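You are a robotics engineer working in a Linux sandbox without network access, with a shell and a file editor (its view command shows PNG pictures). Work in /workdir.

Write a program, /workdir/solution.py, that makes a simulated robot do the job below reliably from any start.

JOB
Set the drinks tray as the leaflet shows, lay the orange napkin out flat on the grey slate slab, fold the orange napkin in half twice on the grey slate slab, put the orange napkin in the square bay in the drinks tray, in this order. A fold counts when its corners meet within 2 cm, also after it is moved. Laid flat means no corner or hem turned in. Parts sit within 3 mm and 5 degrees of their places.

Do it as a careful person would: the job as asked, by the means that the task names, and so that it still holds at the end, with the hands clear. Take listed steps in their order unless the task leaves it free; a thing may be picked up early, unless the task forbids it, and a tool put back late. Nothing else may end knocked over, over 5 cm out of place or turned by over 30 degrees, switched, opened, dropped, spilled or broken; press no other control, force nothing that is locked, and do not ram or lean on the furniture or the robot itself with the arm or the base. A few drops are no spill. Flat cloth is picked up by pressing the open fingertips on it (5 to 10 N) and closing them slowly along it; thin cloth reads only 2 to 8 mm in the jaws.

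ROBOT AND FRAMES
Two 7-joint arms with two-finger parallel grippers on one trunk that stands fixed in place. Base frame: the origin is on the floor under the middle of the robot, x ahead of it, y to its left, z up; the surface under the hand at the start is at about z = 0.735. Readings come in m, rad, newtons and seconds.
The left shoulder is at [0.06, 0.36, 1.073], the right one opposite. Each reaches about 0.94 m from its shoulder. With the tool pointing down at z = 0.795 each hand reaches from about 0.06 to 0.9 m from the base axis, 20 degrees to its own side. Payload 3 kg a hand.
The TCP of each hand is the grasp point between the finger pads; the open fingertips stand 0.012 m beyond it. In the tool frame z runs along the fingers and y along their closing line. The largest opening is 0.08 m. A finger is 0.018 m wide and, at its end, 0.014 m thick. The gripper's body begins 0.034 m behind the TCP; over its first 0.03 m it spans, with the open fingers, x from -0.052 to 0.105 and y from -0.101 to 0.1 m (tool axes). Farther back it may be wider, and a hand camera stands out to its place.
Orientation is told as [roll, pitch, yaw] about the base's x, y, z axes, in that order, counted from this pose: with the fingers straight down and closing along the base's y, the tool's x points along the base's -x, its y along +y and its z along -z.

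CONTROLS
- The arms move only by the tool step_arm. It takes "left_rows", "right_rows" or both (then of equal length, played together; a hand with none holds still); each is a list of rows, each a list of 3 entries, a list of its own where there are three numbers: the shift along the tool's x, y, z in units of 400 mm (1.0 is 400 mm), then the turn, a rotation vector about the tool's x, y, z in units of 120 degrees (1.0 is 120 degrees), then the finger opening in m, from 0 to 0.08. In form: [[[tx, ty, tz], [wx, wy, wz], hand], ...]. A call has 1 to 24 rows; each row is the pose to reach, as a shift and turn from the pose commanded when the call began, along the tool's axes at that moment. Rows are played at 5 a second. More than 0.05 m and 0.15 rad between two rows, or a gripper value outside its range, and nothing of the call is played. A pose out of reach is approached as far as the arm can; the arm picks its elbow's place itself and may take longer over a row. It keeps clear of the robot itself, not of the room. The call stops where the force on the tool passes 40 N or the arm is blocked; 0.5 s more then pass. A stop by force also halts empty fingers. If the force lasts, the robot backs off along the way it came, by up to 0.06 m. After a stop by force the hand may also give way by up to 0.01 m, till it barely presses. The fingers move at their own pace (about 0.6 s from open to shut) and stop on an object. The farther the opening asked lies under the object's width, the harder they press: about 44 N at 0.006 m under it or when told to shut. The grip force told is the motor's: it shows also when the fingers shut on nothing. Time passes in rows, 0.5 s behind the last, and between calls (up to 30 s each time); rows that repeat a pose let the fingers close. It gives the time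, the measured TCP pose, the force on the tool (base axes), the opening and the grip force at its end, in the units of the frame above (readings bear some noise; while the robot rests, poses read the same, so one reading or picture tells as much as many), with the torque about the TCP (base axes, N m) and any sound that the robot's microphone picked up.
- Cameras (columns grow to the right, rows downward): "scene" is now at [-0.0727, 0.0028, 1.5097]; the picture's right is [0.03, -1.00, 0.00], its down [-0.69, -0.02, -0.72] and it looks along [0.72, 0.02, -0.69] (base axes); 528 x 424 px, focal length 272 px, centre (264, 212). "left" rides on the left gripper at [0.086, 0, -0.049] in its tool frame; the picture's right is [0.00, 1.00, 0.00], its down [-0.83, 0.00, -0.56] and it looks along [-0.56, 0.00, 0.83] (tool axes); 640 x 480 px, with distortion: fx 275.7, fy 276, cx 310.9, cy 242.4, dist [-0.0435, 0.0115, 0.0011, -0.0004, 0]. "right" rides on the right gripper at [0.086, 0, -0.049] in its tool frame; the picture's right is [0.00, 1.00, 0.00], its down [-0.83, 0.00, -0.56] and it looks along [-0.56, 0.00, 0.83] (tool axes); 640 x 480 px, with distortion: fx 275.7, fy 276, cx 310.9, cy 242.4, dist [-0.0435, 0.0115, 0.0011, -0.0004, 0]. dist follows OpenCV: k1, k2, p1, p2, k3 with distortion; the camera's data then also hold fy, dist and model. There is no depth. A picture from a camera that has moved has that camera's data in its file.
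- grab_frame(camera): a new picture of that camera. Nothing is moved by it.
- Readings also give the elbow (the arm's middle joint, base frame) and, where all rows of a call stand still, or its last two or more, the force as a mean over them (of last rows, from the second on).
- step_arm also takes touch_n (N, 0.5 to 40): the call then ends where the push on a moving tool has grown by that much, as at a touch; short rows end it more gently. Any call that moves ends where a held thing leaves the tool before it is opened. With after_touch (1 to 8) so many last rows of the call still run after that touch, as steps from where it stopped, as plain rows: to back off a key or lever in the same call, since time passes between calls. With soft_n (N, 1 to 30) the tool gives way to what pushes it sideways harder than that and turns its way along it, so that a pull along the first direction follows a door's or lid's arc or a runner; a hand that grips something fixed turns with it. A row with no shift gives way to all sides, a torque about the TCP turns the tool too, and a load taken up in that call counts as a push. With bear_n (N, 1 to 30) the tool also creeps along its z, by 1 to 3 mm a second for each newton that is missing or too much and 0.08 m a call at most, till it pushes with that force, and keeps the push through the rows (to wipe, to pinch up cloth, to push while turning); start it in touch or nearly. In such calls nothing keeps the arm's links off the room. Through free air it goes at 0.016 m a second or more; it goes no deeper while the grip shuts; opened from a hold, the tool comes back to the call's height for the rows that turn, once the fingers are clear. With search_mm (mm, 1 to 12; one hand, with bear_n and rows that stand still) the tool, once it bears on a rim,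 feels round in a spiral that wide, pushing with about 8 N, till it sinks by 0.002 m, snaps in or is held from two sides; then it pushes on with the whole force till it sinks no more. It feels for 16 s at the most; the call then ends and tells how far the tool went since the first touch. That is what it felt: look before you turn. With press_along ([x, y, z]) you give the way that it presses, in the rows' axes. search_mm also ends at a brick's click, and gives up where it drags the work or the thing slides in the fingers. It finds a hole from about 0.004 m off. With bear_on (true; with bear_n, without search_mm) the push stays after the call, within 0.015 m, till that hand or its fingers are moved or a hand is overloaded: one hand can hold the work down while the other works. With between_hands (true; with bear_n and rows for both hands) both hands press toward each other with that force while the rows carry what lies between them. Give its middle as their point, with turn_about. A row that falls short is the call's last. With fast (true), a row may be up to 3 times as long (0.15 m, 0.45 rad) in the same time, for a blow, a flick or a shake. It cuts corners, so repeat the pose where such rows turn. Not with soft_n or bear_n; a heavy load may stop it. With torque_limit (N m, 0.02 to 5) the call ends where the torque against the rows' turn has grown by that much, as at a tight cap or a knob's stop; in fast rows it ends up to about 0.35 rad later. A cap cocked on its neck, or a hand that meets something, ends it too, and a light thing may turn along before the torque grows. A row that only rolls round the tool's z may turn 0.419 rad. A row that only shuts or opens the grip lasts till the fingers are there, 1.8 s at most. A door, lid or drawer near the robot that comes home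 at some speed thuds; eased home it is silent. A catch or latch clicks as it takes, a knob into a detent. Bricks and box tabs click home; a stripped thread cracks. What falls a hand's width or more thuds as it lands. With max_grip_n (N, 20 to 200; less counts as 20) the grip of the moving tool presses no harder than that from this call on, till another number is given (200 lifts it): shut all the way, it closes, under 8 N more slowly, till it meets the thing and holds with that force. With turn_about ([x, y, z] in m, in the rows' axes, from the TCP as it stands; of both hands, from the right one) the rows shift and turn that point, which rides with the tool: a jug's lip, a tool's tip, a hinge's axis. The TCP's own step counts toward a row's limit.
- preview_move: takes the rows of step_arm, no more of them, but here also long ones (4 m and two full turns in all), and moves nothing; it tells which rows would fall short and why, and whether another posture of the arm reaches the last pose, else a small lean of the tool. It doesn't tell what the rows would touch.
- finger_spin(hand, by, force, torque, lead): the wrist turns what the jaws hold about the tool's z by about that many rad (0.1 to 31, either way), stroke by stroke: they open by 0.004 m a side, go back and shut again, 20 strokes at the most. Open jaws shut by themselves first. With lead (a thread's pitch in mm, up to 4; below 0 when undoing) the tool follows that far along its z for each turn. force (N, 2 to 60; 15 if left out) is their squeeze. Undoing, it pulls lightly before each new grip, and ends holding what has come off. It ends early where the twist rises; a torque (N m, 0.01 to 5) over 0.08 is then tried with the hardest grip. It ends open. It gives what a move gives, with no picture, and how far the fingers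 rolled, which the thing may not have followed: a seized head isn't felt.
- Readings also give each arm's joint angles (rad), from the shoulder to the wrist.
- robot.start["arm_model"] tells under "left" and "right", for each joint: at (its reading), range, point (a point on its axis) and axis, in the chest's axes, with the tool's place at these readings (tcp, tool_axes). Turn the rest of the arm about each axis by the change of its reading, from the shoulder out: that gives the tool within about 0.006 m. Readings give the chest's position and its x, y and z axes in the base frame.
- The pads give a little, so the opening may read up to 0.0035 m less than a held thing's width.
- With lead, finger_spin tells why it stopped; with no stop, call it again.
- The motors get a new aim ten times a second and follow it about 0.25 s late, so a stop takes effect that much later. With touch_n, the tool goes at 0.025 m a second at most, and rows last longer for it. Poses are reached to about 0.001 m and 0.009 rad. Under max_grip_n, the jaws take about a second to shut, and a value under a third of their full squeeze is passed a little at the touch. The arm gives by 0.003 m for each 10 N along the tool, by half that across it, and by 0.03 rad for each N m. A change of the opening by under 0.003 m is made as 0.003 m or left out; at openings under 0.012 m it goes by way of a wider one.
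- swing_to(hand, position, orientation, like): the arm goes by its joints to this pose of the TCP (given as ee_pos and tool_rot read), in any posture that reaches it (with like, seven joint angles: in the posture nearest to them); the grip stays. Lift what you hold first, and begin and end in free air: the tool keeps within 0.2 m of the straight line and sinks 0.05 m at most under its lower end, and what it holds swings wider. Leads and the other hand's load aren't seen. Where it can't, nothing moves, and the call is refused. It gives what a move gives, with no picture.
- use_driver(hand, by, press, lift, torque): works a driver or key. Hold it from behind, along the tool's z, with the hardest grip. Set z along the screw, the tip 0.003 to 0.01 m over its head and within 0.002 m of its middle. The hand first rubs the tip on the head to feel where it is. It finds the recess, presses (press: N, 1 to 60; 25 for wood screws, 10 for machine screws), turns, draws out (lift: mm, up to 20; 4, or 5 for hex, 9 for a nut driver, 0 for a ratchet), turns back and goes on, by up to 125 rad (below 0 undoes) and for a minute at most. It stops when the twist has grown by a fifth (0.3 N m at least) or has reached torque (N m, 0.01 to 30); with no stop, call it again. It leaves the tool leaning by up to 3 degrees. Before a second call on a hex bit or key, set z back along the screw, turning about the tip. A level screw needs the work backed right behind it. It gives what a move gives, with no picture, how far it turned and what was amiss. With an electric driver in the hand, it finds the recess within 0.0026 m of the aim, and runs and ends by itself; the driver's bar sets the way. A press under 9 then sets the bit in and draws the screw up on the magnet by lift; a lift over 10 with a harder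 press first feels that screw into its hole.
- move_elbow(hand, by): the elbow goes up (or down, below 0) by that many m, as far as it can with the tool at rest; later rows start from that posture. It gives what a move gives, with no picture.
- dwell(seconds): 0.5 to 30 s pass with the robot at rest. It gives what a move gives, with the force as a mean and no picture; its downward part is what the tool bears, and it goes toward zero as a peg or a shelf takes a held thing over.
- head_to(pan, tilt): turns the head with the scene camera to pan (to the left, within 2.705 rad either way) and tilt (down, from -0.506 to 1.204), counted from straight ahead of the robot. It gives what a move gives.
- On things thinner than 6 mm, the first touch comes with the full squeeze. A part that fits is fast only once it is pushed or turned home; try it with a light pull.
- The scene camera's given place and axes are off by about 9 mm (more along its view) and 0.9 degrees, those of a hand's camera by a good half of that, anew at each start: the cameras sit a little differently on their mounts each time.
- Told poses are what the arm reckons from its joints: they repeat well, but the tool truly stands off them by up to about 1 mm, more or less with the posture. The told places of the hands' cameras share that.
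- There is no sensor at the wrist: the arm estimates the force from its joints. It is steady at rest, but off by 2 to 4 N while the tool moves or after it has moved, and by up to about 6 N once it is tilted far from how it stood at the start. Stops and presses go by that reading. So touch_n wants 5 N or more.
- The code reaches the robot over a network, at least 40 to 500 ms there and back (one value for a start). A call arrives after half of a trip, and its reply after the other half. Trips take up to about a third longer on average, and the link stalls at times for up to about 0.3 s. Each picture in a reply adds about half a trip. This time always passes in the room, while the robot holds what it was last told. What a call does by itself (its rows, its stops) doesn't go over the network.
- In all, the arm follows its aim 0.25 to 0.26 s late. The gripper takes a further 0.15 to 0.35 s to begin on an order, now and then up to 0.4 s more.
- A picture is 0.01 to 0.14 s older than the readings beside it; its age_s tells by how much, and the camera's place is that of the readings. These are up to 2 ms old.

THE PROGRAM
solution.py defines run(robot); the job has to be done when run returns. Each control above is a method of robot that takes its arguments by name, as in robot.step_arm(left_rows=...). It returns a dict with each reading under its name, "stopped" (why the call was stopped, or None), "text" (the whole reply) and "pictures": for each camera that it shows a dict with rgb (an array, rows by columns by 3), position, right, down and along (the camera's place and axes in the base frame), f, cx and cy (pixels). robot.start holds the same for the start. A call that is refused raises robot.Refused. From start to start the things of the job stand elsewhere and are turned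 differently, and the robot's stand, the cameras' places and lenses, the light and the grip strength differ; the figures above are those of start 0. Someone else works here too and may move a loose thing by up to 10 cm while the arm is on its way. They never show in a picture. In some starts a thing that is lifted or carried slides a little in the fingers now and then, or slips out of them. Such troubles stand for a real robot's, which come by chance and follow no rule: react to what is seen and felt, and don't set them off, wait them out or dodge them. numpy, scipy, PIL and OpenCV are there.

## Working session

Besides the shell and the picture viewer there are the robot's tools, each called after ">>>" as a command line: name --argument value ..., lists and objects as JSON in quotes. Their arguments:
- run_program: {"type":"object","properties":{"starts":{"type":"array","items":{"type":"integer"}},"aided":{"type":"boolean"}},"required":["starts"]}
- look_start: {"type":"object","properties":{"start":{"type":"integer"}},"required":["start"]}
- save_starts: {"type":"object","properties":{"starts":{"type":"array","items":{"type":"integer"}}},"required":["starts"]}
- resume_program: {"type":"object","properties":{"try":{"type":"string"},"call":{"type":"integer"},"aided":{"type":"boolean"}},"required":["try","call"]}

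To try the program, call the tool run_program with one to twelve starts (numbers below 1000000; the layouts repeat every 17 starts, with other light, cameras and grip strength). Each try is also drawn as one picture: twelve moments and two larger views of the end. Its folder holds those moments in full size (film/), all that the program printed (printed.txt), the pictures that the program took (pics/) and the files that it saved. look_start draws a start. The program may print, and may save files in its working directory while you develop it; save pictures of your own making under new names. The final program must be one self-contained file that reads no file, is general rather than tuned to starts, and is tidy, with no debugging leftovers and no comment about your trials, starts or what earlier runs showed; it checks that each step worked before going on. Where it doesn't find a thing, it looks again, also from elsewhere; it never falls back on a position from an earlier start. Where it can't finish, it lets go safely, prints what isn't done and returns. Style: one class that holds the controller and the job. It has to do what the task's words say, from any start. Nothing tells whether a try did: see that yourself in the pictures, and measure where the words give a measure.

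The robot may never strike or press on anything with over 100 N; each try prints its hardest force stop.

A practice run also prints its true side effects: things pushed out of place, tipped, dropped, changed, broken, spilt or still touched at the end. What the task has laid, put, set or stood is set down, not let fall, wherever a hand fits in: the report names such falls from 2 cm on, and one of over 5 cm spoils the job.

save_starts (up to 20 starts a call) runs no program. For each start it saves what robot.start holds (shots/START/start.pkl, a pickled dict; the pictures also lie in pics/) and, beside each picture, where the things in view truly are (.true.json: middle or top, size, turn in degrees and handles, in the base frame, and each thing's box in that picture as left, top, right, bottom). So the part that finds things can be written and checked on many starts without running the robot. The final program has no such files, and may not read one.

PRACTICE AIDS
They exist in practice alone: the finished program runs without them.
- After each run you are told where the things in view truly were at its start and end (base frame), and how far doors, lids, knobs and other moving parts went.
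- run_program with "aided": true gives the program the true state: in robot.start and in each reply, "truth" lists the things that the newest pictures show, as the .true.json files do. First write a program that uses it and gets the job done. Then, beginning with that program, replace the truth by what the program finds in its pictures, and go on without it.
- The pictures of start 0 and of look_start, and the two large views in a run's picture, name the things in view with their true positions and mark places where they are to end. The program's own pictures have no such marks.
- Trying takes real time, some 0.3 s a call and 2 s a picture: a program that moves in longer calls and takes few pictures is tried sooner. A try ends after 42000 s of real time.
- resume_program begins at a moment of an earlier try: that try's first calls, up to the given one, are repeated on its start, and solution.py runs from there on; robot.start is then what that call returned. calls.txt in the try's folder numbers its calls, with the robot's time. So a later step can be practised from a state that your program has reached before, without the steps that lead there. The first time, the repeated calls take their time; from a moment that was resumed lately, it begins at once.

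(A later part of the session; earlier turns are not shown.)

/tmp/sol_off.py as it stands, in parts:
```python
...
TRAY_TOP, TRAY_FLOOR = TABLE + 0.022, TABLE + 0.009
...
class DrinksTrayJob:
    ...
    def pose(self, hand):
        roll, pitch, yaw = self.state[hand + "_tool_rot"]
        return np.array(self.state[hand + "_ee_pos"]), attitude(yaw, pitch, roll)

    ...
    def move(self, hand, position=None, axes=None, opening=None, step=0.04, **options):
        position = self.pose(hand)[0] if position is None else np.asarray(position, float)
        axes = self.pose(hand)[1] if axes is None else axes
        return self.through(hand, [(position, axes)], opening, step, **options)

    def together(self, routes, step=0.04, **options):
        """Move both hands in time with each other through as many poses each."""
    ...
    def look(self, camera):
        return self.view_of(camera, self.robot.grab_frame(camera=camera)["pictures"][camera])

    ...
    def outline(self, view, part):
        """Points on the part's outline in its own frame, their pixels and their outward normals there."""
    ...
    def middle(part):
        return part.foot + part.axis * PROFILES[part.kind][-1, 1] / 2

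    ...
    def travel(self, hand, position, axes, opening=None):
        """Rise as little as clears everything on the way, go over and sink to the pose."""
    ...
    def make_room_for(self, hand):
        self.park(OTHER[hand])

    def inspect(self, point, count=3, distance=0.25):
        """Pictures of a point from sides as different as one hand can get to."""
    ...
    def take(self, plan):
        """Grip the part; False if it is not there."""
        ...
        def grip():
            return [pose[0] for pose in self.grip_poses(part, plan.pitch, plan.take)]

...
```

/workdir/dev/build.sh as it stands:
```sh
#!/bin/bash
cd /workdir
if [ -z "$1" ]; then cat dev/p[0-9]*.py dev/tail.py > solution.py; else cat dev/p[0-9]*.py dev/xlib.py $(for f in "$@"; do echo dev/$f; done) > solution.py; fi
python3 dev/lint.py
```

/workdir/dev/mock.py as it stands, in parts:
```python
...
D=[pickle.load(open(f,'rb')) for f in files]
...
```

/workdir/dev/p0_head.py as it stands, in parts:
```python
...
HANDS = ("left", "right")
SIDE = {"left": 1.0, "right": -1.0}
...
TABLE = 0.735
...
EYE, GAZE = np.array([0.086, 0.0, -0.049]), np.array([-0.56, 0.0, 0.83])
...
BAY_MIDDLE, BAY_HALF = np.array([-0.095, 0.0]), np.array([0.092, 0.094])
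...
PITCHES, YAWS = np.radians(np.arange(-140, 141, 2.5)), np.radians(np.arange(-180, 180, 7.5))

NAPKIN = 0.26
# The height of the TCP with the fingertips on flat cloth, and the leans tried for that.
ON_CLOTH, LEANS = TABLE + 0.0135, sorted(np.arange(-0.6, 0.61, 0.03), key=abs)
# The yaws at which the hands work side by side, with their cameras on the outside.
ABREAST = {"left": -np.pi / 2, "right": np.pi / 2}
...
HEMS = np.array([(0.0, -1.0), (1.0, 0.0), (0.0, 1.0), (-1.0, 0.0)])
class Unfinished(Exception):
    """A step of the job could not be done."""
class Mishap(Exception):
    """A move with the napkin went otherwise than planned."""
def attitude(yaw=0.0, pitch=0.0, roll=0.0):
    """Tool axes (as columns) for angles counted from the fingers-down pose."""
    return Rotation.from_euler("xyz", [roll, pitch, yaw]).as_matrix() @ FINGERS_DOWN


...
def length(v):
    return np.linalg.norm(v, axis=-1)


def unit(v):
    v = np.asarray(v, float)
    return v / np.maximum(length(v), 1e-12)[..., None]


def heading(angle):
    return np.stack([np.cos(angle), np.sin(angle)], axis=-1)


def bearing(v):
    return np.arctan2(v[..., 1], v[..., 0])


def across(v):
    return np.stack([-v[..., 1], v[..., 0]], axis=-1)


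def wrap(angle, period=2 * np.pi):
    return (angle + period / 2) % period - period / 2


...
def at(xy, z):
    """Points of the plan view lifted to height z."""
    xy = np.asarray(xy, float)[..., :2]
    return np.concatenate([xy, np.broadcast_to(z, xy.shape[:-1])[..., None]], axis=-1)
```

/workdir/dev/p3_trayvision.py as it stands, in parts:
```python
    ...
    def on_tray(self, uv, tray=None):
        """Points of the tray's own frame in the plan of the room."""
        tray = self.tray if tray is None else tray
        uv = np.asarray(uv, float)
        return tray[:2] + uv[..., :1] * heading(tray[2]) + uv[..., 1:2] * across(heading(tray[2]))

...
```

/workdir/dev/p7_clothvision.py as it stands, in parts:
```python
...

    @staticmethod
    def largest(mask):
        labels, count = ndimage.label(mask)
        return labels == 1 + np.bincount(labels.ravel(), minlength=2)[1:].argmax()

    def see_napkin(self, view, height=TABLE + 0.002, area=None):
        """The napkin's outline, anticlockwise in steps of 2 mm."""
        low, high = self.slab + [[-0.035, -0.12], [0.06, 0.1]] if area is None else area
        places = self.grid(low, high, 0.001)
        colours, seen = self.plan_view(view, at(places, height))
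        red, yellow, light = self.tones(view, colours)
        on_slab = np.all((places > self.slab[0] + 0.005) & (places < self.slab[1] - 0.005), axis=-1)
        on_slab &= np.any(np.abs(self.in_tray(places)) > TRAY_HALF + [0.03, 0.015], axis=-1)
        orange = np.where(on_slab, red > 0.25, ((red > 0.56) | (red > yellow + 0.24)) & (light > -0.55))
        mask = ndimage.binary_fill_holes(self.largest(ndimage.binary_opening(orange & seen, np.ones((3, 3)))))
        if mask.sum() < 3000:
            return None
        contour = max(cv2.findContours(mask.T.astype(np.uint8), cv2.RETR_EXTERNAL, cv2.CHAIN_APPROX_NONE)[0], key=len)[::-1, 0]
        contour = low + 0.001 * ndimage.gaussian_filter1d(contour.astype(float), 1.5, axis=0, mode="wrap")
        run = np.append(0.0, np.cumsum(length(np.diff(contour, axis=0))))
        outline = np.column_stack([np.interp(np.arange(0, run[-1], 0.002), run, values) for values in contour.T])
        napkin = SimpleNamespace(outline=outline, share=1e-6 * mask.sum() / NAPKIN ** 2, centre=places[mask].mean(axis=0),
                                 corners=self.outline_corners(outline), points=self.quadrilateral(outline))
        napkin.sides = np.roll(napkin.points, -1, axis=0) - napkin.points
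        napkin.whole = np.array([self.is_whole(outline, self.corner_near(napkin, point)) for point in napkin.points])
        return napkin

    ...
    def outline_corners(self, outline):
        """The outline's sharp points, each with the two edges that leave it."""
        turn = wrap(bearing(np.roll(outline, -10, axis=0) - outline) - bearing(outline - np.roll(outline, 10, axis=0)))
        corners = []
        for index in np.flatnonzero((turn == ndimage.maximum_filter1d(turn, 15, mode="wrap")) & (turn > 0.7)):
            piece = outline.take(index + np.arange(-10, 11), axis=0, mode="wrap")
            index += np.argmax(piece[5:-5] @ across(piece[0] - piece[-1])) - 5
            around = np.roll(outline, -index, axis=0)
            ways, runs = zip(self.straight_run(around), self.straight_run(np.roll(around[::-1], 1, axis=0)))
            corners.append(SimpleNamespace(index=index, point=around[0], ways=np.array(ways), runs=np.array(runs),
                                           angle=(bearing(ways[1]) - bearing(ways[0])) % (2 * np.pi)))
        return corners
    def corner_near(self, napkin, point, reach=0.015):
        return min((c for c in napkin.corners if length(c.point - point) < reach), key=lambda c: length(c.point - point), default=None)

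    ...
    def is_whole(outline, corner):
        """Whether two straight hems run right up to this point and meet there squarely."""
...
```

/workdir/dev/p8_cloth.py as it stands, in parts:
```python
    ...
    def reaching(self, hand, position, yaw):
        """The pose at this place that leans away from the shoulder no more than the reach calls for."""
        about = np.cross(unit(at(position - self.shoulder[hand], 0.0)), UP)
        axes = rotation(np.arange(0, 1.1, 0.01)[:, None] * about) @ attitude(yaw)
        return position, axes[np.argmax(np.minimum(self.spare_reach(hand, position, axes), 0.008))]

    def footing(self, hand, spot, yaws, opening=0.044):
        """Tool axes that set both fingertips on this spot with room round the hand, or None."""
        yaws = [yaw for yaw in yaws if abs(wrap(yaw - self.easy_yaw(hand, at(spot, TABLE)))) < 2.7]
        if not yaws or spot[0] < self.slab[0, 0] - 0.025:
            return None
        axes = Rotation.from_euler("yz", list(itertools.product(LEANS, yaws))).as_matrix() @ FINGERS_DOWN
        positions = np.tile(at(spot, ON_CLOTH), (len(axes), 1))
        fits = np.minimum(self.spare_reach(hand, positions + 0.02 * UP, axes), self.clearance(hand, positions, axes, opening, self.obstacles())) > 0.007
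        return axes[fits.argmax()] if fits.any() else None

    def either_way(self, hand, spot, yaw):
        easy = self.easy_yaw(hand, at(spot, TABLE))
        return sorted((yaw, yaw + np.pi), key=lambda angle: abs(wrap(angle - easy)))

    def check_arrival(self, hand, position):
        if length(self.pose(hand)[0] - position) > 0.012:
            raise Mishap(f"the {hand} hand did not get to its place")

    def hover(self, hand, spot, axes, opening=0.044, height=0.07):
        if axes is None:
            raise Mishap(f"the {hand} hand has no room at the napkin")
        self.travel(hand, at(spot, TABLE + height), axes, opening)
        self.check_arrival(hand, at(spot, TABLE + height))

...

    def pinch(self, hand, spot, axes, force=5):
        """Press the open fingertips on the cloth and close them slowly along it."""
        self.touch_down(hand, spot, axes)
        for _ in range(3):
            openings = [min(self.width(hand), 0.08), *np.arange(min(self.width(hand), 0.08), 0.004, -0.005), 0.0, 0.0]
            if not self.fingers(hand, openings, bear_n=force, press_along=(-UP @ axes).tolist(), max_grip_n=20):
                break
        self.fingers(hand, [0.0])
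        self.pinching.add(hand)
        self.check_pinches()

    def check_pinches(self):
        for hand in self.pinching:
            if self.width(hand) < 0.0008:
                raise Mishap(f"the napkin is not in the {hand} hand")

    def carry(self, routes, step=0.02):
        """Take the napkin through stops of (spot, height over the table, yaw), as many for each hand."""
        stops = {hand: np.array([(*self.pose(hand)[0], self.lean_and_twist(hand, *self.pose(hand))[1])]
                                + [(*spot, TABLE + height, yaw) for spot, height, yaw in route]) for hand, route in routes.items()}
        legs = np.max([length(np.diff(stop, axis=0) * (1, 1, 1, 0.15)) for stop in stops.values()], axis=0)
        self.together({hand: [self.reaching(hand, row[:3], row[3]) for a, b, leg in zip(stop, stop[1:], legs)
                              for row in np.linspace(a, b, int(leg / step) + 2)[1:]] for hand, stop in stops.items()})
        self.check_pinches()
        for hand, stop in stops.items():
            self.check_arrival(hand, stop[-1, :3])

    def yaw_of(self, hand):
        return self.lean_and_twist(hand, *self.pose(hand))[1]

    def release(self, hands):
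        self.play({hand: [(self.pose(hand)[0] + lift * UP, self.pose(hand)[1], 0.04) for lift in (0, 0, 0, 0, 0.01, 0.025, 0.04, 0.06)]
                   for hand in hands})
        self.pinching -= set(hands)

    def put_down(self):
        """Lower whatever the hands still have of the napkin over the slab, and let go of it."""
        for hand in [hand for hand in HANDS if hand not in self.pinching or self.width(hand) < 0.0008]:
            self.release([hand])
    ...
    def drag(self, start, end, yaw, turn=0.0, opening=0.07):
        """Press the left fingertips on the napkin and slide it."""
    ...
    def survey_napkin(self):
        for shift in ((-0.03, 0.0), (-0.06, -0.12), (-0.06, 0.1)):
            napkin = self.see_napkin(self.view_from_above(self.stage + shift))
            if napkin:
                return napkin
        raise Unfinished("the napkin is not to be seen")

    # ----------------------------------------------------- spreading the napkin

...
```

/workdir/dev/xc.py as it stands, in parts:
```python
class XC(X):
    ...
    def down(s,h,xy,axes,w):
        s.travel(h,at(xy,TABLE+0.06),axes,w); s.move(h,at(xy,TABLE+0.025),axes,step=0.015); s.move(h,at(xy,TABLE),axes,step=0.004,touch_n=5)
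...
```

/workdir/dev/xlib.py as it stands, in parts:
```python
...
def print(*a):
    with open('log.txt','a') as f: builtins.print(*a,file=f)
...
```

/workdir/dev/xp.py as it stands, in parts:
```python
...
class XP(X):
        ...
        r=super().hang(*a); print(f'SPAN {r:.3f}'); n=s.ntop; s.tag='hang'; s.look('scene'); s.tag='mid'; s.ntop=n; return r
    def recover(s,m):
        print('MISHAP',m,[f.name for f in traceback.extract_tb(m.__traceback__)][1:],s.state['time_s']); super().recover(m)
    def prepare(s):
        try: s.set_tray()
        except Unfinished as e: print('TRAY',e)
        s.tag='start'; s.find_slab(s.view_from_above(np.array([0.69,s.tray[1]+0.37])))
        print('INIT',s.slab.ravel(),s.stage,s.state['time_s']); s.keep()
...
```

View /workdir/v/a.png

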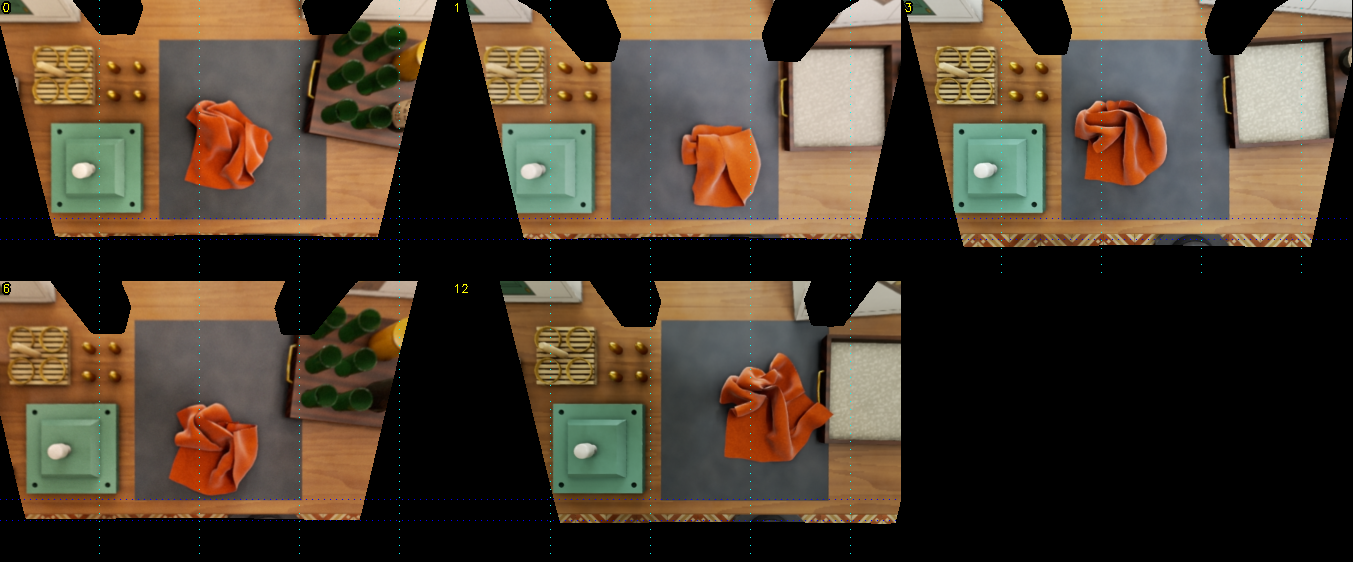

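```bash
cd /workdir && cp dev/p8_cloth.py /tmp/p8_old.py && grep -n "def on_tray" -A8 dev/p3_trayvision.py && grep -n "leaflet" dev/p[3-6]*.py | head && python3 - <<'E'
import re
p='/workdir/dev/p7_clothvision.py'; s=open(p).read()
s=s.replace("low, high = self.slab + [[-0.035, -0.12], [0.06, 0.1]] if area is None else area","low, high = self.slab + [[0.003 - TABLE_MARGIN, -0.14], [0.06, 0.1]] if area is None else area")
s=s.replace("        return corners\n    def corner_near","        return corners\n\n    def corner_near")
s=s.rstrip('\n')+'''

    @staticmethod
    def depth_in(napkin, point):
        return cv2.pointPolygonTest(napkin.outline.astype(np.float32), point.tolist(), True)
'''
open(p,'w').write(s)
p='/workdir/dev/p0_head.py'; s=open(p).read()
s=s.replace("NAPKIN = 0.26\n","NAPKIN = 0.26\n# The strip of table top in front of the slab.\nTABLE_MARGIN = 0.03\n")
open(p,'w').write(s)
p='/workdir/dev/p8_cloth.py'; s=open(p).read()
a=s.index('    def carry(');b=s.index('    def yaw_of')
s=s[:a]+'''    def carry(self, routes, step=0.02):
        """Take the napkin through stops of (spot, height over the table, yaw), as many for each hand, easing in and out."""
        stops = {hand: np.array([(*self.pose(hand)[0], self.yaw_of(hand))] + [(*spot, TABLE + height, yaw) for spot, height, yaw in route])
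                 for hand, route in routes.items()}
        run = np.append(0.0, np.cumsum(np.max([length(np.diff(stop, axis=0) * (1, 1, 1, 0.2)) for stop in stops.values()], axis=0)))
        count = np.arange(1, int(run[-1] / step) + 5)
        speeds = np.minimum(np.minimum(count, count[::-1]), 4)
        rows = {hand: np.column_stack([np.interp(run[-1] * np.cumsum(speeds) / speeds.sum(), run, values) for values in stop.T])
                for hand, stop in stops.items()}
        self.together({hand: [self.reaching(hand, row[:3], row[3]) for row in rows[hand]] for hand in rows})
        self.check_pinches()
        for hand, stop in stops.items():
            self.check_arrival(hand, stop[-1, :3])

    def lay(self, ends, way, drop, run_up, step=0.02):
        """Bring the hanging napkin in on a gentle slope, so that its lower end trails, and lay it down up to the given stops."""
        routes = {hand: [(spot - (drop + run_up) * way, drop + 0.03, yaw), (spot - (drop - 0.025) * way, drop - 0.025, yaw), (spot, height, yaw)]
                  for hand, (spot, height, yaw) in ends.items()}
        self.carry({hand: route[:1] for hand, route in routes.items()})
        self.carry({hand: route[1:] for hand, route in routes.items()}, step)

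'''+s[b:]
a=s.index('    # ----------------------------------------------------- spreading')
s=s[:a]+'''    def corners_below(self, hand, points, reach=0.03):
        """The napkin's corners at these points, as the hand hovering over them sees them now."""
        napkin = self.see_napkin(self.look(hand))
        corners = [napkin and self.corner_near(napkin, point, reach) for point in points]
        if not all(corners):
            raise Mishap("the napkin no longer lies where it was seen")
        return corners

    # ----------------------------------------------------- spreading the napkin

    def right_place(self):
        """Where the right hand holds the napkin's near right corner."""
        return np.array([self.slab[0, 0] + 0.08, self.stage[1] - 0.125])

    def corner_grip(self, hand, point, side):
        """Where and how to take a corner so that the hem towards the other hand leads straight away from the camera."""
        top = -SIDE[hand] * across(side)
        spot = point + 0.015 * top + 0.019 * side
        return spot, self.footing(hand, spot, [bearing(top)])

    def pinch_corner(self, hand, point, side, reach=0.03):
        self.hover(hand, *self.corner_grip(hand, point, side))
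        spot, axes = self.corner_grip(hand, self.corners_below(hand, [point], reach)[0].point, side)
        self.pinch(hand, spot, axes)

    def hem_grips(self, napkin):
        """Spots some way along the edges that leave the corners, best first, each with the way it is to be trailed."""
        grips = []
        for corner, k in itertools.product(napkin.corners, (0, 1)):
            run = np.clip(corner.runs[k] - 0.025, 0.025, 0.065)
            index = corner.index + (1 - 2 * k) * int(run / 0.002)
            before, point, after = napkin.outline.take([index - 6, index, index + 6], axis=0, mode="wrap")
            inward = across(unit(after - before))
            spot = point + 0.017 * inward
            axes = self.footing("left", spot, self.either_way("left", spot, bearing(after - before)))
            merit = (min(corner.runs[k], 0.13) + min(corner.runs[1 - k], 0.05)) * (1 + self.is_whole(napkin.outline, corner))
            if axes is not None:
                grips.append((merit, spot, axes, bearing((1 - 2 * k) * inward)))
        return [grip[1:] for grip in sorted(grips, key=lambda grip: -grip[0])]

    def trail(self, yaw):
        """Let the napkin hang from the left hand and lay it down so that its lowest corner lies before the right hand."""
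        bend = self.right_place() - (0.03, 0.04)
        end = bend + (0.17, 0.25)
        self.make_room_for("left")
        self.carry({"left": [((self.pose("left")[0][:2] + self.stage) / 2, 0.3, self.yaw_of("left")), (bend + (0, 0.1), 0.39, yaw),
                             (bend - (0, 0.25), 0.37, yaw + 0.5)]}, 0.035)
        self.carry({"left": [(bend, 0.24, yaw + 0.5), (end, 0.04, yaw)]})
        for _ in range(2):
            self.travel("right", at(bend - (0, 0.02), TABLE + 0.19), attitude(ABREAST["right"]), 0.08)
            napkin = self.see_napkin(self.look("right"))
            tip = max(napkin.corners if napkin else [], key=lambda corner: length(corner.point - end), default=None)
            if not tip or length(tip.point - end) < 0.23:
                break
            if self.corner_grip("right", tip.point, tip.ways[0])[1] is not None:
                return tip
            end = end + 0.06 * heading(0.6)
            self.carry({"left": [(end, 0.04, yaw)]})
        raise Mishap("no corner of the napkin came within the right hand's reach")

    def hang(self, spot, angle, most, yaws):
        """Lift the napkin with both hands, the right one over the spot, and part them till it is taut."""
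        spots = {hand: self.pose(hand)[0][:2] for hand in HANDS}
        span = min(length(spots["left"] - spots["right"]), most)
        ends = {"left": spot + span * heading(angle), "right": spot}
        self.carry({hand: [(spots[hand], 0.14, self.yaw_of(hand)), (ends[hand], 0.29, yaws[hand])] for hand in HANDS})
        self.move("left", at(spot + (most + 0.002) * heading(angle), TABLE + 0.29), step=0.004, touch_n=6)
        self.check_pinches()
        return length(self.pose("left")[0] - self.pose("right")[0]) - 0.004

    def open_out(self, napkin, attempt):
        """Get two neighbouring corners of the napkin into the hands, however it lies."""
        grips = self.hem_grips(napkin) or [(napkin.centre, self.footing("left", napkin.centre, YAWS[::6]), 0.0)]
        spot, axes, leading = grips[attempt % len(grips)]
        self.hover("left", spot, axes)
        self.pinch("left", spot, axes)
        tip = self.trail(-0.6 if abs(wrap(self.yaw_of("left") - leading + np.pi / 2)) < np.pi / 2 else -3.4)
        self.pinch_corner("right", tip.point, tip.ways[0])
        place, yaws = self.right_place(), {"left": self.yaw_of("left"), "right": ABREAST["right"]}
        span = self.hang(place + (-0.07, 0.04), 1.0, 0.34, yaws)
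        slant = min(np.clip(np.arccos(min(NAPKIN / (span + 0.035), 1.0)), 0.4, 0.75) + 0.2,
                    np.arcsin(min((self.slab[1, 1] - 0.065 - place[1]) / span, 1.0)))
        self.lay({"left": (place + span * heading(slant), 0.03, yaws["left"]), "right": (place, 0.035, yaws["right"])},
                 heading(slant + 0.15 - np.pi / 2), 0.19, 0.06)
        self.release(["left"])
        axes = attitude(ABREAST["left"], 0.39)
        self.travel("left", at(self.stage + (-0.07, 0.12), TABLE + 0.3) - axes @ EYE, axes, 0.08)
        napkin = self.see_napkin(self.look("left"))
        corners = [corner for corner in napkin.corners if length(corner.point - place) > 0.14] if napkin else []
        if not corners:
            raise Mishap("no second corner of the napkin came to light")
        corner = max(corners, key=lambda corner: corner.point @ heading(slant + 1.75))
        apart = place - corner.point
        self.carry({"right": [(corner.point + max(length(apart), 0.23) * unit(apart), 0.03, bearing(-apart))]})
        self.pinch_corner("left", corner.point, corner.ways[1], 0.05)

    def take_near_corners(self, napkin):
        along = unit(napkin.sides[3])
        self.hover("left", napkin.points[3] - 0.1 * along, attitude(ABREAST["left"]), height=0.16)
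        self.pinch_corner("right", napkin.points[0], across(along))
        self.pinch_corner("left", napkin.points[3], across(along), 0.04)

    def lay_out(self):
        """Hang the napkin from two corners and lay it down with those over the table's edge, where they fall open."""
        span = self.hang(self.stage - (0.06, 0.115), np.pi / 2, NAPKIN - 0.026, ABREAST)
        lanes = {hand: self.stage[1] + SIDE[hand] * span / 2 for hand in HANDS}
        near, shoulder = self.slab[0, 0] - TABLE_MARGIN - 0.04, self.shoulder["right"]
        far = shoulder[0] + np.sqrt(0.925 ** 2 - (lanes["right"] - shoulder[1]) ** 2)
        near = min(near, far - 0.285)
        self.lay({hand: (np.array([near, lanes[hand]]), 0.012, ABREAST[hand]) for hand in HANDS}, HEMS[3], 0.235, min(far - near - 0.235, 0.1))
        self.release(HANDS)

    def draw_hem(self, napkin, k, middle):
        """Slide the napkin by one hem till that lies square and half a napkin from the given middle."""
        side = unit(napkin.sides[k])
        starts = np.linspace(napkin.points[k] + napkin.sides[k] / 2 + 0.035 * across(side), napkin.centre, 8)
        start = max(starts, key=lambda point: min(0.012, *(self.depth_in(napkin, point + off * side) for off in (-0.04, 0.04))))
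        turn = np.clip(wrap(bearing(across(HEMS[k])) - bearing(side)), -0.5, 0.5)
        self.drag(start, middle + (NAPKIN / 2 - 0.035) * HEMS[k] + start - starts[0], bearing(across(side)), turn)

    def lies_flat(self, napkin):
        on_slab = np.all((napkin.points > self.slab[0]) & (napkin.points < self.slab[1]))
        return on_slab and napkin.whole.all() and napkin.share > 0.985 and length(napkin.sides).min() > NAPKIN - 0.012

    def spread_napkin(self):
        drawn = smoothed = laid = failed = 0
        for _ in range(self.ROUNDS):
            napkin = self.survey_napkin()
            if self.lies_flat(napkin):
                return napkin
            near_hem = napkin.whole[[0, 3]].all() and abs(length(napkin.sides[3]) - NAPKIN + 0.005) < 0.02
            try:
                if napkin.outline[:, 0].min() < self.slab[0, 0] + 0.005 and napkin.share > 0.35 and not drawn:
                    drawn += 1
                    self.draw_hem(napkin, 1, self.stage - (0.015, 0))
                elif napkin.whole.all() and napkin.share > 0.7 + 0.07 * smoothed and smoothed < 4:
                    smoothed += 1
                    short = np.sum((self.stage - (0.015, 0) - napkin.points - napkin.sides / 2) * HEMS, axis=1)
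                    self.draw_hem(napkin, short.argmax(), self.stage - (0.015, 0) + 0.008 * HEMS[short.argmax()])
                elif near_hem and laid < 2:
                    laid += 1
                    if self.corner_grip("right", napkin.points[0] + (0.01, 0), across(unit(napkin.sides[3])))[1] is None:
                        self.draw_hem(napkin, 3, self.stage - (0.035, 0))
                        continue
                    drawn = smoothed = 0
                    self.take_near_corners(napkin)
                    self.lay_out()
                else:
                    drawn = smoothed = laid = 0
                    self.open_out(napkin, failed // 2)
                    self.lay_out()
                failed = 0
            except Mishap as mishap:
                failed += 1
                self.recover(mishap)
        raise Unfinished("the napkin does not lie flat")

    def recover(self, mishap):
        self.put_down()

    # ------------------------------------------------------- folding the napkin

    def fold_once(self, napkin):
        """Lift the napkin by the middles of its side hems, so that the halves hang together, and lay it down."""
        for _ in range(4):
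            hems = {"right": napkin.points[:2], "left": napkin.points[2:]}
            crease = unit(hems["left"].mean(axis=0) - hems["right"].mean(axis=0))
            spots = {hand: hem.mean(axis=0) - SIDE[hand] * 0.02 * crease for hand, hem in hems.items()}
            axes = {hand: self.footing(hand, spot, [bearing(-SIDE[hand] * crease)]) for hand, spot in spots.items()}
            if all(a is not None for a in axes.values()):
                break
            lane = self.stage[1] - NAPKIN / 2 + 0.02
            x = next((x for x in self.slab[0, 0] + np.arange(0.15, 0.085, -0.005)
                      if self.footing("right", np.array([x + 0.012, lane]), [ABREAST["right"]]) is not None), self.slab[0, 0] + 0.085)
            self.draw_hem(napkin, 3, np.array([x, self.stage[1]]))
            napkin = self.survey_napkin()
        self.hover("left", spots["left"] + 0.1 * crease, axes["left"], height=0.16)
        for hand in spots:
            self.hover(hand, spots[hand], axes[hand], height=0.1)
            spots[hand] = np.mean([corner.point for corner in self.corners_below(hand, hems[hand])], axis=0) - SIDE[hand] * 0.02 * crease
            self.pinch(hand, spots[hand], axes[hand], 9)
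        span = length(spots["left"] - spots["right"])
        self.carry({hand: [(spots[hand], 0.04, self.yaw_of(hand))] for hand in HANDS})
        self.study(HANDS)
        self.carry({hand: [(spots[hand], 0.165, self.yaw_of(hand))] for hand in HANDS})
        self.study(["scene"])
        self.lay({hand: (np.array([self.slab[0, 0] + 0.035, self.stage[1] + SIDE[hand] * span / 2]), 0.018, ABREAST[hand]) for hand in HANDS},
                 HEMS[3], 0.12, 0.06, 0.012)
        self.release(HANDS)

    def fold_again(self, napkin):
        """Lift the folded napkin by its middle and lay it down towards the right."""
        spot, along = napkin.points.mean(axis=0), unit(napkin.sides[1] - napkin.sides[3])
        axes = self.footing("left", spot, [bearing(-across(along))], 0.06)
        self.hover("left", spot, axes, 0.06)
        self.pinch("left", spot, axes, 10)
        self.carry({"left": [(spot, 0.04, self.yaw_of("left"))]})
        self.study(["left"])
        self.carry({"left": [(spot, 0.16, 0.0)]})
        self.study(["scene"])
        self.lay({"left": (np.array([self.slab[0, 0] + 0.085, self.stage[1] - 0.09]), 0.02, 0.0)}, HEMS[0], 0.115, 0.08, 0.012)
        self.release(["left"])

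    def stow(self, napkin, inset, opening):
        """Take the folded napkin by its last crease and lay it in the bay."""
        bay = self.on_tray(BAY_MIDDLE)
        hand = "left" if bay[1] > self.tray[1] else "right"
        inward = across(unit(napkin.sides[0]))
        spot = napkin.points[0] + napkin.sides[0] / 2 + inset * inward
        self.make_room_for(hand)
        axes = self.footing(hand, spot, self.either_way(hand, spot, bearing(napkin.sides[0])), opening)
        self.hover(hand, spot, axes, opening)
        self.pinch(hand, spot, axes, 10)
        self.carry({hand: [(spot + 0.04 * inward, 0.16, self.yaw_of(hand))]})
        self.study(["scene", hand])
        yaw = bearing(self.tray[:2] - bay)
        way = -SIDE[hand] * across(heading(yaw))
        front = self.slab[0, 0] + 0.04
        drop = NAPKIN / 2 - inset - opening / 2
        round_about = [((front, spot[1]), 0.22, yaw), ((front, bay[1]), 0.22, yaw)] if hand == "right" else []
        self.carry({hand: round_about + [(bay, 0.19, yaw)]})
        self.lay({hand: (bay + (NAPKIN / 4 - inset - 0.01) * way, 0.032, yaw)}, way, drop + 0.02, 0.04, 0.012)
        self.release([hand])
'''
s=s.replace('''    def pinch(self, hand, spot, axes, force=5):
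        """Press the open fingertips on the cloth and close them slowly along it."""
''','''    def pinch(self, hand, spot, axes, force=5):
        """Press the open fingertips on the cloth and close them slowly along it."""
        self.check_room(hand, axes)
''').replace('''    def hover(self, hand, spot, axes, opening=0.044, height=0.07):
        if axes is None:
            raise Mishap(f"the {hand} hand has no room at the napkin")
''','''    @staticmethod
    def check_room(hand, axes):
        if axes is None:
            raise Mishap(f"the {hand} hand has no room at the napkin")

    def hover(self, hand, spot, axes, opening=0.044, height=0.08):
        self.check_room(hand, axes)
''').replace("spot[0] < self.slab[0, 0] - 0.025","spot[0] < self.slab[0, 0] - TABLE_MARGIN + 0.005")
open(p,'w').write(s)
E
grep -n "yaw = 0.9" /tmp/p8_old.py
```

```text
3:    def on_tray(self, uv, tray=None):
4-        """Points of the tray's own frame in the plan of the room."""
5-        tray = self.tray if tray is None else tray
6-        uv = np.asarray(uv, float)
7-        return tray[:2] + uv[..., :1] * heading(tray[2]) + uv[..., 1:2] * across(heading(tray[2]))
8-
9-    def in_tray(self, xy):
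10-        offset = np.asarray(xy)[..., :2] - self.tray[:2]
11-        return np.stack([offset @ heading(self.tray[2]), offset @ across(heading(self.tray[2]))], axis=-1)
dev/p4_partvision.py:202:        for point in self.leaflet[self.leaflet[:, 2] <= TABLE]:
dev/p4_partvision.py:213:    def find_leaflet(self, views):
dev/p4_partvision.py:214:        """Points on the leaflet that leans behind the tray, for the hands to keep clear of."""
dev/p4_partvision.py:230:            self.leaflet = np.concatenate([at(np.c_[x + 0.4 * rise, y], TABLE + rise) for rise in np.arange(0, 0.28, 0.02)])
dev/p5_plan.py:30:        return np.concatenate([deck, self.leaflet, self.heap] + [self.surface_points(p) for p in self.parts if p is not leave_out])
dev/p6_tray.py:32:        """Find the tray, the leaflet and the loose parts."""
dev/p6_tray.py:39:        self.find_leaflet(views)
173:        yaw = 0.9 - np.pi / 2 + np.pi * round((wrap(self.yaw_of("left") - leading) + np.pi / 2) / np.pi)
```

```bash
cd /workdir && python3 - <<'E'
p='/workdir/dev/p8_cloth.py'; s=open(p).read()
s=s.replace("self.either_way(hand, spot, bearing(napkin.sides[0])), opening)","[bearing(SIDE[hand] * napkin.sides[0])], opening)")
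open(p,'w').write(s)
p='/workdir/dev/xp.py'; s=open(p).read()
if 'def study' not in s:
    s=s.replace("    def recover(s,m):",'''    ROUNDS=12
    def study(s,cams):
        n=s.ntop; s.tag='study'
        for c in cams: s.look(c)
        s.tag='mid'; s.ntop=n
    def corners_below(s,*a):
        s.tag='low'
        try: return super().corners_below(*a)
        finally: s.tag='mid'
    def gaps(s,m):
        C=s.corners(); D=length(C[:,None]-C[None]); print('GAPS',m,np.sort(np.round(D[np.triu_indices(4,1)]*1e3).astype(int)))
    def recover(s,m):''')
open(p,'w').write(s)
open('/workdir/dev/x11.py','w').write('''import os
@guarded
def run(robot):
    s=XP(robot); s.prepare(); k=int(''.join(c for c in os.getcwd().split('start')[-1] if c.isdigit()) or 0)
    try:
        n=s.spread_napkin(); print('FLAT',s.state['time_s'])
        s.fold_once(n); n=s.survey_napkin(); s.gaps(1); s.fold_again(n); n=s.survey_napkin(); s.gaps(2)
        s.stow(n,*((0.02,0.05),(0.038,0.056))[k%2]); s.tag='bay'; s.inspect(at(s.on_tray(BAY_MIDDLE),TRAY_FLOOR),1); s.gaps(3)
    except (Unfinished,Mishap) as e: print('END',e,[f.name for f in traceback.extract_tb(e.__traceback__)][1:]); s.put_down()
''')
E
dev/build.sh xp.py x11.py && H=40 python3 dev/mock.py runs/019_start3/{070top,074mid,076top,078top,080top,096top}.pkl; grep -c CRASH /tmp/mock/log.txt;  FLAT=1 H=30 python3 dev/mock.py runs/019_start3/076top.pkl runs/016_start1/{006,012}top.pkl; grep -c CRASH /tmp/mock/log.txt
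```

```text
UNUSED {'rays'}
INIT [0.54   0.1461 0.898  0.4781] [0.719  0.3276] 7.4
NAP 0.36 [0 0 0 1] [132 159 129 113]
MISHAP no corner of the napkin came within the right hand's reach ['open_out', 'trail'] 47.3
NAP 0.79 [0 0 0 1] [190 231 222 213]
SPAN 0.338
SPAN 0.232
NAP 0.56 [1 1 1 1] [128 265 143 254]
SPAN 0.232
NAP 0.95 [0 1 1 0] [226 268 251 262]
NAP 0.80 [0 0 1 0] [224 224 216 230]
SPAN 0.338
SPAN 0.232
NAP 0.80 [0 0 1 0] [224 224 216 230]
NAP 0.80 [0 0 1 0] [224 224 216 230]
SPAN 0.338
SPAN 0.232
NAP 0.80 [0 0 1 0] [224 224 216 230]
NAP 0.80 [0 0 1 0] [224 224 216 230]
SPAN 0.338
SPAN 0.232
NAP 0.80 [0 0 1 0] [224 224 216 230]
NAP 0.80 [0 0 1 0] [224 224 216 230]
SPAN 0.338
SPAN 0.232
NAP 0.80 [0 0 1 0] [224 224 216 230]
END the napkin does not lie flat ['spread_napkin']
ok 256 calls 939 s
0
INIT [0.542  0.1461 0.898  0.4781] [0.72   0.3276] 7.4
NAP 0.94 [1 1 1 0] [245 253 248 256]
FLAT 9.1
NAP 0.57 [1 1 0 1] [128 286 123 271]
NAP 0.33 [1 1 1 1] [141 163 126 142]
GAPS 1 [ 1 15 16 50 50 54]
NAP 0.33 [1 1 1 1] [141 163 126 142]
GAPS 2 [ 1 15 16 50 50 54]
GAPS 3 [ 1 15 16 50 50 54]
ok 51 calls 157 s
0
```

```bash
cd /workdir && cat dev/p6_tray.py
```

```text
    # ----------------------------------------------------------- taking stock

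    def tour(self, hand):
        """Pictures of the tray and the table round it from this hand's side."""
        self.make_room_for(hand)
        views = []
        for x, y, z, yaw, pitch in TOURS[hand] if self.mount[hand].any() else CLOSE_LOOKS[hand] + TOURS[hand]:
            self.travel(hand, (x, self.tray[1] + y, z + 0.08 * bool(self.held[hand])), attitude(yaw, pitch), None if self.held[hand] else 0.08)
            views.append(self.look(hand))
        return views

    def locate_tray(self, views):
        """Find the tray in one hand's pictures and, the first time, the mount of that hand's camera from it."""
        hand = views[0].camera
        mount, rough = self.mount[hand], self.spot_tray(views)
        calibrate = None if mount.any() else hand
        fits = []
        for self.tray in (rough, np.append(self.on_tray(2 * BAY_MIDDLE, rough), rough[2] + np.pi)):
            self.mount[hand] = mount
            self.follow_tray()
            fits.append((np.median(self.fit_tray(views, (18, 10, 5), calibrate)), self.tray, self.mount[hand]))
        _, self.tray, self.mount[hand] = max(fits, key=lambda fit: fit[0])
        for view in views:
            self.mask_fingers(view)
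        if np.median(self.fit_tray(views, (3, 2), calibrate)) < 0.5:
            raise Unfinished("the tray is not found")
        self.follow_tray()
        if calibrate:
            self.balance_colours(views)

    def survey(self):
        """Find the tray, the leaflet and the loose parts."""
        self.parts = [part for part in self.parts if part.seat is not None]
        views = []
        for hand in HANDS:
            tour = self.tour(hand)
            self.locate_tray(tour)
            views += tour[-len(TOURS[hand]):]
        self.find_leaflet(views)
        self.find_heap(views)
        for kind in COUNTS:
            if self.missing(kind):
                self.parts += self.detect(views, kind, self.missing(kind))
        for kind in BLOBS:
            for point in self.blobs(views, kind, self.missing(kind) + 2) if self.missing(kind) else ():
                part = self.fit_tumbled(self.inspect(point), kind, point)
                if part.quality > 0.5 and part.vote > 0.25 and all(length(self.middle(part) - self.middle(other)) > 0.02 for other in self.of_kind(kind)):
                    self.parts.append(part)
                if not self.missing(kind):
                    break

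    def missing(self, kind):
        return COUNTS[kind] - len(self.of_kind(kind))

    def of_kind(self, kind):
        return [part for part in self.parts if part.kind == kind]

    def follow_tray(self):
        for part in self.parts:
            if part.seat is not None:
                part.foot[:2] = self.on_tray(part.seat)

    # ---------------------------------------------------------- choosing grips

    @staticmethod
    def grip_poses(part, pitches, yaws):
        """The tool's poses for grips on the part with these angles to its axis."""
        pitches, yaws = (angles.ravel() for angles in np.meshgrid(pitches, yaws, indexing="ij"))
        slant = np.minimum(np.abs(pitches), 1.3)
        heights = GRIPS[part.kind][0] + 0.012 * np.cos(slant) + 0.009 * np.sin(slant)
        axes = rotation(swing(UP, part.axis)) @ Rotation.from_euler("yz", np.c_[pitches, yaws]).as_matrix() @ FINGERS_DOWN
        short = 0.004 * ramp(slant, 0.4, 0.7)
        return part.foot + (heights - short * np.cos(slant))[:, None] * part.axis - short[:, None] * axes[..., 2], axes

    def grip_costs(self, hand, part, spread):
        """For each pitch and yaw, how cramped and awkward a grip on the part is."""
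        positions, axes = self.grip_poses(part, PITCHES, YAWS)
        opening = GRIPS[part.kind][1] + spread
        lean, twist = self.lean_and_twist(hand, positions, axes)
        twist = np.abs(twist - self.easy_yaw(hand, positions))
        spare = np.minimum(self.spare_reach(hand, positions, axes), self.spare_reach(hand, positions + 0.06 * UP, axes))
        tips = positions[:, 2] - np.abs(axes[:, 2]) @ [0.009, opening / 2 + 0.014, 0.012]
        possible = (spare > 0.003) & (spare < 0.5) & (twist < 2.7) & (length(lean) < 1.15)
        possible &= (tips > self.surface_points(part)[:, 2].min() + 0.001) & (SIDE[hand] * positions[:, 1] > -0.24)
        costs = np.full(len(positions), np.inf)
        if possible.any():
            room = self.clearance(hand, positions[possible], axes[possible], opening, self.obstacles(part))
            grazing_view = ramp((axes @ GAZE)[:, 2], -0.8, -0.45)
            awkward = 0.8 * length(lean) ** 2 + 0.5 * grazing_view + 0.4 * ramp(spare, 0.02, 0.0) + 0.3 * ramp(twist, 2.3, 2.7) + 0.02 * twist
            costs[possible] = 8 * np.exp(-room / 0.005) + awkward[possible]
        return costs.reshape(len(PITCHES), len(YAWS))

    def plan_move(self, part, goal, known):
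        """The cheapest hand, pitch and yaws to take the part and put it at the goal."""
        plans = []
        for hand in HANDS:
            for end in (part, goal):
                if (hand, id(end)) not in known:
                    known[hand, id(end)] = self.grip_costs(hand, end, 0.016 if end.seat is None else 0.008)
            wheeling = 0.2 * np.abs(np.sin(PITCHES))[:, None, None] * wrap(YAWS[:, None] - YAWS) ** 2 * (part.axis @ goal.axis > 0.99)
            total = known[hand, id(part)][:, :, None] + known[hand, id(goal)][:, None, :] + wheeling
            pitch, take, put = np.unravel_index(total.argmin(), total.shape)
            plans.append(SimpleNamespace(cost=1.0 + total.min(), hand=hand, part=part, goal=goal, pitch=PITCHES[pitch], take=YAWS[take], put=YAWS[put]))
        return min(plans, key=lambda plan: plan.cost)

    def halfway_spots(self, part, margin):
        """Free places in front of the tray and in its bay where the part can be put down, the roomiest first."""
        places = self.grid((0.55, self.tray[1] - 0.2), (0.82, 0.14), 0.01).reshape(-1, 2)
        inside = self.in_tray(places)
        in_bay = np.all(np.abs(inside - BAY_MIDDLE) < BAY_HALF - margin, axis=1)
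        others = np.concatenate([self.heap] + [self.surface_points(other) for other in self.parts if other is not part])[:, :2]
        room = length(places[:, None] - others).min(axis=1)
        score = np.where((room > margin) & (in_bay | (np.abs(inside[:, 1]) > TRAY_HALF[1] + margin)), np.minimum(room, margin + 0.03), -1.0)
        score -= 0.05 * length(places - [0.6, 0.0])
        spots = []
        while score.max() > 0 and len(spots) < 3:
            best = score.argmax()
            spots.append(at(places[best], TRAY_FLOOR if in_bay[best] else TABLE))
            score[length(places - places[best]) < 0.08] = -1.0
        return spots

    def plan_step(self, candidates, goal):
        """The move to the goal or, where new grips on the way are easier, the first move of that way."""
        known = {}
        direct = min((self.plan_move(part, goal, known) for part in candidates), key=lambda plan: (plan.cost, -plan.part.axis[2]))
        part, ways = direct.part, [(direct.cost, direct)]
        if direct.cost > 3.5:
            radius, height = PROFILES[part.kind].max(axis=0)
            standing = [self.part(part.kind, spot) for spot in self.halfway_spots(part, 0.04)]
            lying = [self.part(part.kind, spot + radius * UP - axis * height / 2, axis)
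                     for spot in (self.halfway_spots(part, max(0.04, height / 2 + 0.01)) if part.axis[2] < 0.8 else ())
                     for axis in at(heading(YAWS[::6]), 0.0)]
            everything, self.parts = self.parts, [other for other in self.parts if other is not part]
            onward = [(0.0, goal)]
            for stops in (standing, lying):
                may_roll = [stop.axis[2] < 0.5 and stop.foot[2] < TRAY_FLOOR + radius - 0.001 for stop in stops]
                onward += [(2 * risk + min(rest + self.plan_move(stop, then, known).cost for rest, then in onward), stop)
                           for risk, stop in zip(may_roll, stops)]
            ways = [(rest + plan.cost, plan) for rest, stop in onward for plan in [self.plan_move(part, stop, known)]]
            self.parts = everything
        cost, plan = min(ways, key=lambda way: way[0])
        if cost > 60:
            raise Unfinished(f"the hands cannot get at the {goal.kind}")
        return plan

    # --------------------------------------------------------- setting the tray

    def carried(self, hand, pose=None):
        """The held part as it is in the room when the tool has this pose."""
        position, axes = pose or self.pose(hand)
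        held = self.held[hand]
        return self.part(held.kind, position + axes @ held.foot, axes @ held.axis)

    def note_held(self, hand, part):
        position, axes = self.pose(hand)
        self.held[hand] = self.part(part.kind, (part.foot - position) @ axes, part.axis @ axes)

    def see_again(self, hand, part, span):
        """Correct a loose part's place from a new picture; False if it is not there."""
        upright = part.axis[2] > 0.95
        freedoms = SLIDING if upright else np.vstack([SLIDING, self.pivoting(part, self.middle(part), UP)])
        hidden = PROFILES["ring"][-1, 1] if part.kind == "stopper" and upright else 0.0
        seen = self.fit_part([self.look(hand)], part, span, freedoms, hidden)
        if seen.quality > 0.45:
            part.foot, part.axis = seen.foot, seen.axis
        return seen.quality > 0.45

    def take(self, plan):
        """Grip the part; False if it is not there."""
        hand, part, width = plan.hand, plan.part, GRIPS[plan.part.kind][1]

        def grip():
            return [pose[0] for pose in self.grip_poses(part, plan.pitch, plan.take)]

        self.make_room_for(hand)
        above = self.surface_points(part)[:, 2].max() + 0.03
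        if self.travel(hand, at(grip()[0], above), grip()[1], width + 0.016) or not self.see_again(hand, part, 0.007):
            return False
        self.move(hand, at(grip()[0], above), grip()[1])
        self.move(hand, *grip(), step=0.005, touch_n=7)
        if self.pose(hand)[0][2] > grip()[0][2] + 0.004 or not self.see_again(hand, part, 0.004):
            return False
        self.move(hand, *grip())
        self.fingers(hand, [width + 0.008, width + 0.002, width - 0.004, 0.0])
        if abs(self.width(hand) - width) > 0.007:
            self.fingers(hand, [width + 0.016])
            return False
        self.parts = [other for other in self.parts if other is not part]
        self.see_again(hand, part, 0.003)
        self.note_held(hand, part)
        return True

    def holds(self, hand):
        return self.width(hand) > GRIPS[self.held[hand].kind][1] / 2

    def check_held(self, view, hidden=0.0):
        """Follow the held part if it has clearly slid or turned between the pads."""
        part, (position, axes) = self.carried(view.camera), view.tool
        freedoms = np.vstack([axes.T[::2] @ FLOATING, self.pivoting(part, position, axes[:, 1])])
        still = self.fit_part([view], part, 0.0005, axes.T[1:2] @ FLOATING, hidden)
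        moved = max((self.fit_part([view], part, span, freedoms, hidden) for span in (0.003, 0.007, 0.012)), key=lambda fit: fit.quality)
        if moved.quality > max(0.55, still.quality + 0.2):
            self.note_held(view.camera, moved)

    def pose_for(self, hand, goal, axes):
        """The tool's pose near these axes that brings the held part to the goal."""
        held = self.held[hand]
        axes = rotation(swing(axes @ held.axis, goal.axis)) @ axes
        return goal.foot - axes @ held.foot, axes

    def aim_at_seat(self, view, goal):
        """Correct the goal from a picture taken over it; False if the tray is not where it was."""
        self.paint_part(view, view.free, self.carried(view.camera), 0, 0.003)
        before = self.tray
        if self.fit_tray([view], (6, 3, 2))[0] < 0.4:
            self.tray = before
            return False
        self.follow_tray()
        goal.foot[:2] = self.on_tray(goal.seat)
        return True

    def put(self, plan):
        """Set the held part down at the plan's goal; False if it is lost or does not go in."""
        hand, goal = plan.hand, plan.goal
        depth = CLOSES[goal.kind][1] if goal.kind in CLOSES else TRAY_TOP - TRAY_FLOOR
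        axes = self.grip_poses(goal, plan.pitch, plan.put)[1][0]
        for reach in (4, 6, 9):
            position, axes = self.pose_for(hand, goal, axes)
            self.travel(hand, position + (depth + 0.02) * UP, axes)
            if not self.holds(hand):
                return False
            view = self.look(hand)
            self.check_held(view)
            if goal.seat is not None and not self.aim_at_seat(view, goal):
                self.locate_tray(self.tour(hand))
                goal.foot[:2] = self.on_tray(goal.seat)
                self.travel(hand, self.pose_for(hand, goal, axes)[0] + (depth + 0.02) * UP, axes)
            position, axes = self.pose_for(hand, goal, axes)
            self.move(hand, position + (depth + 0.005) * UP, axes, step=0.01)
            self.move(hand, position + (depth + 0.003) * UP, axes)
            self.move(hand, position - 0.006 * UP, axes, step=0.003, touch_n=6)
            if self.holds(hand) and goal.seat is not None and self.pose(hand)[0][2] > position[2] + 0.0015:
                self.fingers(hand, [0.0] * 3, bear_n=8, search_mm=reach, press_along=(-UP @ axes).tolist())
                self.check_held(self.look(hand), depth)
            if not self.holds(hand):
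                return False
            if self.middle(self.carried(hand))[2] < self.middle(goal)[2] + min(0.005, depth / 2):
                self.let_go(hand, goal)
                return True
        return False

    def let_go(self, hand, part):
        self.fingers(hand, [GRIPS[part.kind][1] + 0.008] * 2)
        self.held[hand] = None
        self.parts.append(part)
        self.move(hand, self.pose(hand)[0] + 0.04 * UP, step=0.02)

    def sits_well(self, views, part):
        depth = CLOSES[part.kind][1] if part.kind in CLOSES else TRAY_TOP - TRAY_FLOOR
        level, free = (self.fit_part(views, part, span, freedoms, depth + 0.001) for span, freedoms in ((0.0015, SLIDING), (0.004, FLOATING)))
        return level.quality > max(0.4, free.quality - 0.15) and length(level.foot - part.foot) < 0.0028

    def confirm(self, plan):
        """See that a part just let go sits in its place, pressing a closure home if it stands proud."""
        hand, part = plan.hand, plan.goal
        if self.sits_well([self.look(hand)], part):
            return True
        if part.kind in CLOSES:
            axes = self.pose(hand)[1]
            top = part.foot + PROFILES[part.kind][-1, 1] * UP - 0.012 * axes[:, 2]
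            self.move(hand, top + 0.025 * UP, axes, 0.0)
            self.move(hand, top - 0.01 * UP, step=0.003, touch_n=15)
            self.move(hand, top + 0.03 * UP, step=0.02)
        views = self.inspect(self.middle(part), 2)
        self.fit_tray(views)
        self.follow_tray()
        return self.sits_well(views, part)

    def seat_part(self, kind, seat):
        """Bring a part of this kind to its seat, finding it anew whenever it is moved or lost."""
        for _ in range(10):
            goal = self.part(kind, at(self.on_tray(seat), TRAY_FLOOR), seat=seat)
            if kind in CLOSES:
                base, depth = CLOSES[kind]
                goal.foot[2] += PROFILES[base][-1, 1] - depth
            candidates = [part for part in self.of_kind(kind) if part.seat is None]
            for part in candidates:
                if length(part.foot - goal.foot) < 0.003 and part.axis[2] > 0.995:
                    part.foot, part.axis, part.seat = goal.foot, UP, seat
                    return
            plan = self.plan_step(candidates, goal) if candidates else None
            if plan and self.take(plan):
                if self.put(plan):
                    if plan.goal is not goal:
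                        continue
                    if self.confirm(plan):
                        return
                    goal.seat = None
                elif self.holds(plan.hand):
                    plan.goal, plan.put = plan.part, plan.take
                    if not self.put(plan) and self.holds(plan.hand):
                        raise Unfinished(f"the {kind} cannot be set down")
                self.held[plan.hand] = None
            self.survey()
        raise Unfinished(f"a {kind} is not in its place")

    def set_tray(self):
        self.tray = self.spot_tray([self.view_of("scene", self.robot.start["pictures"]["scene"])])
        self.survey()
        for closure, (kind, _) in CLOSES.items():
            self.seat_part(kind, SEATS[kind][0])
            self.seat_part(closure, SEATS[kind][0])
        for seat in sorted(SEATS["glass"], key=lambda seat: seat[0] / 2 - self.on_tray(seat)[0]):
            self.seat_part("glass", seat)
```

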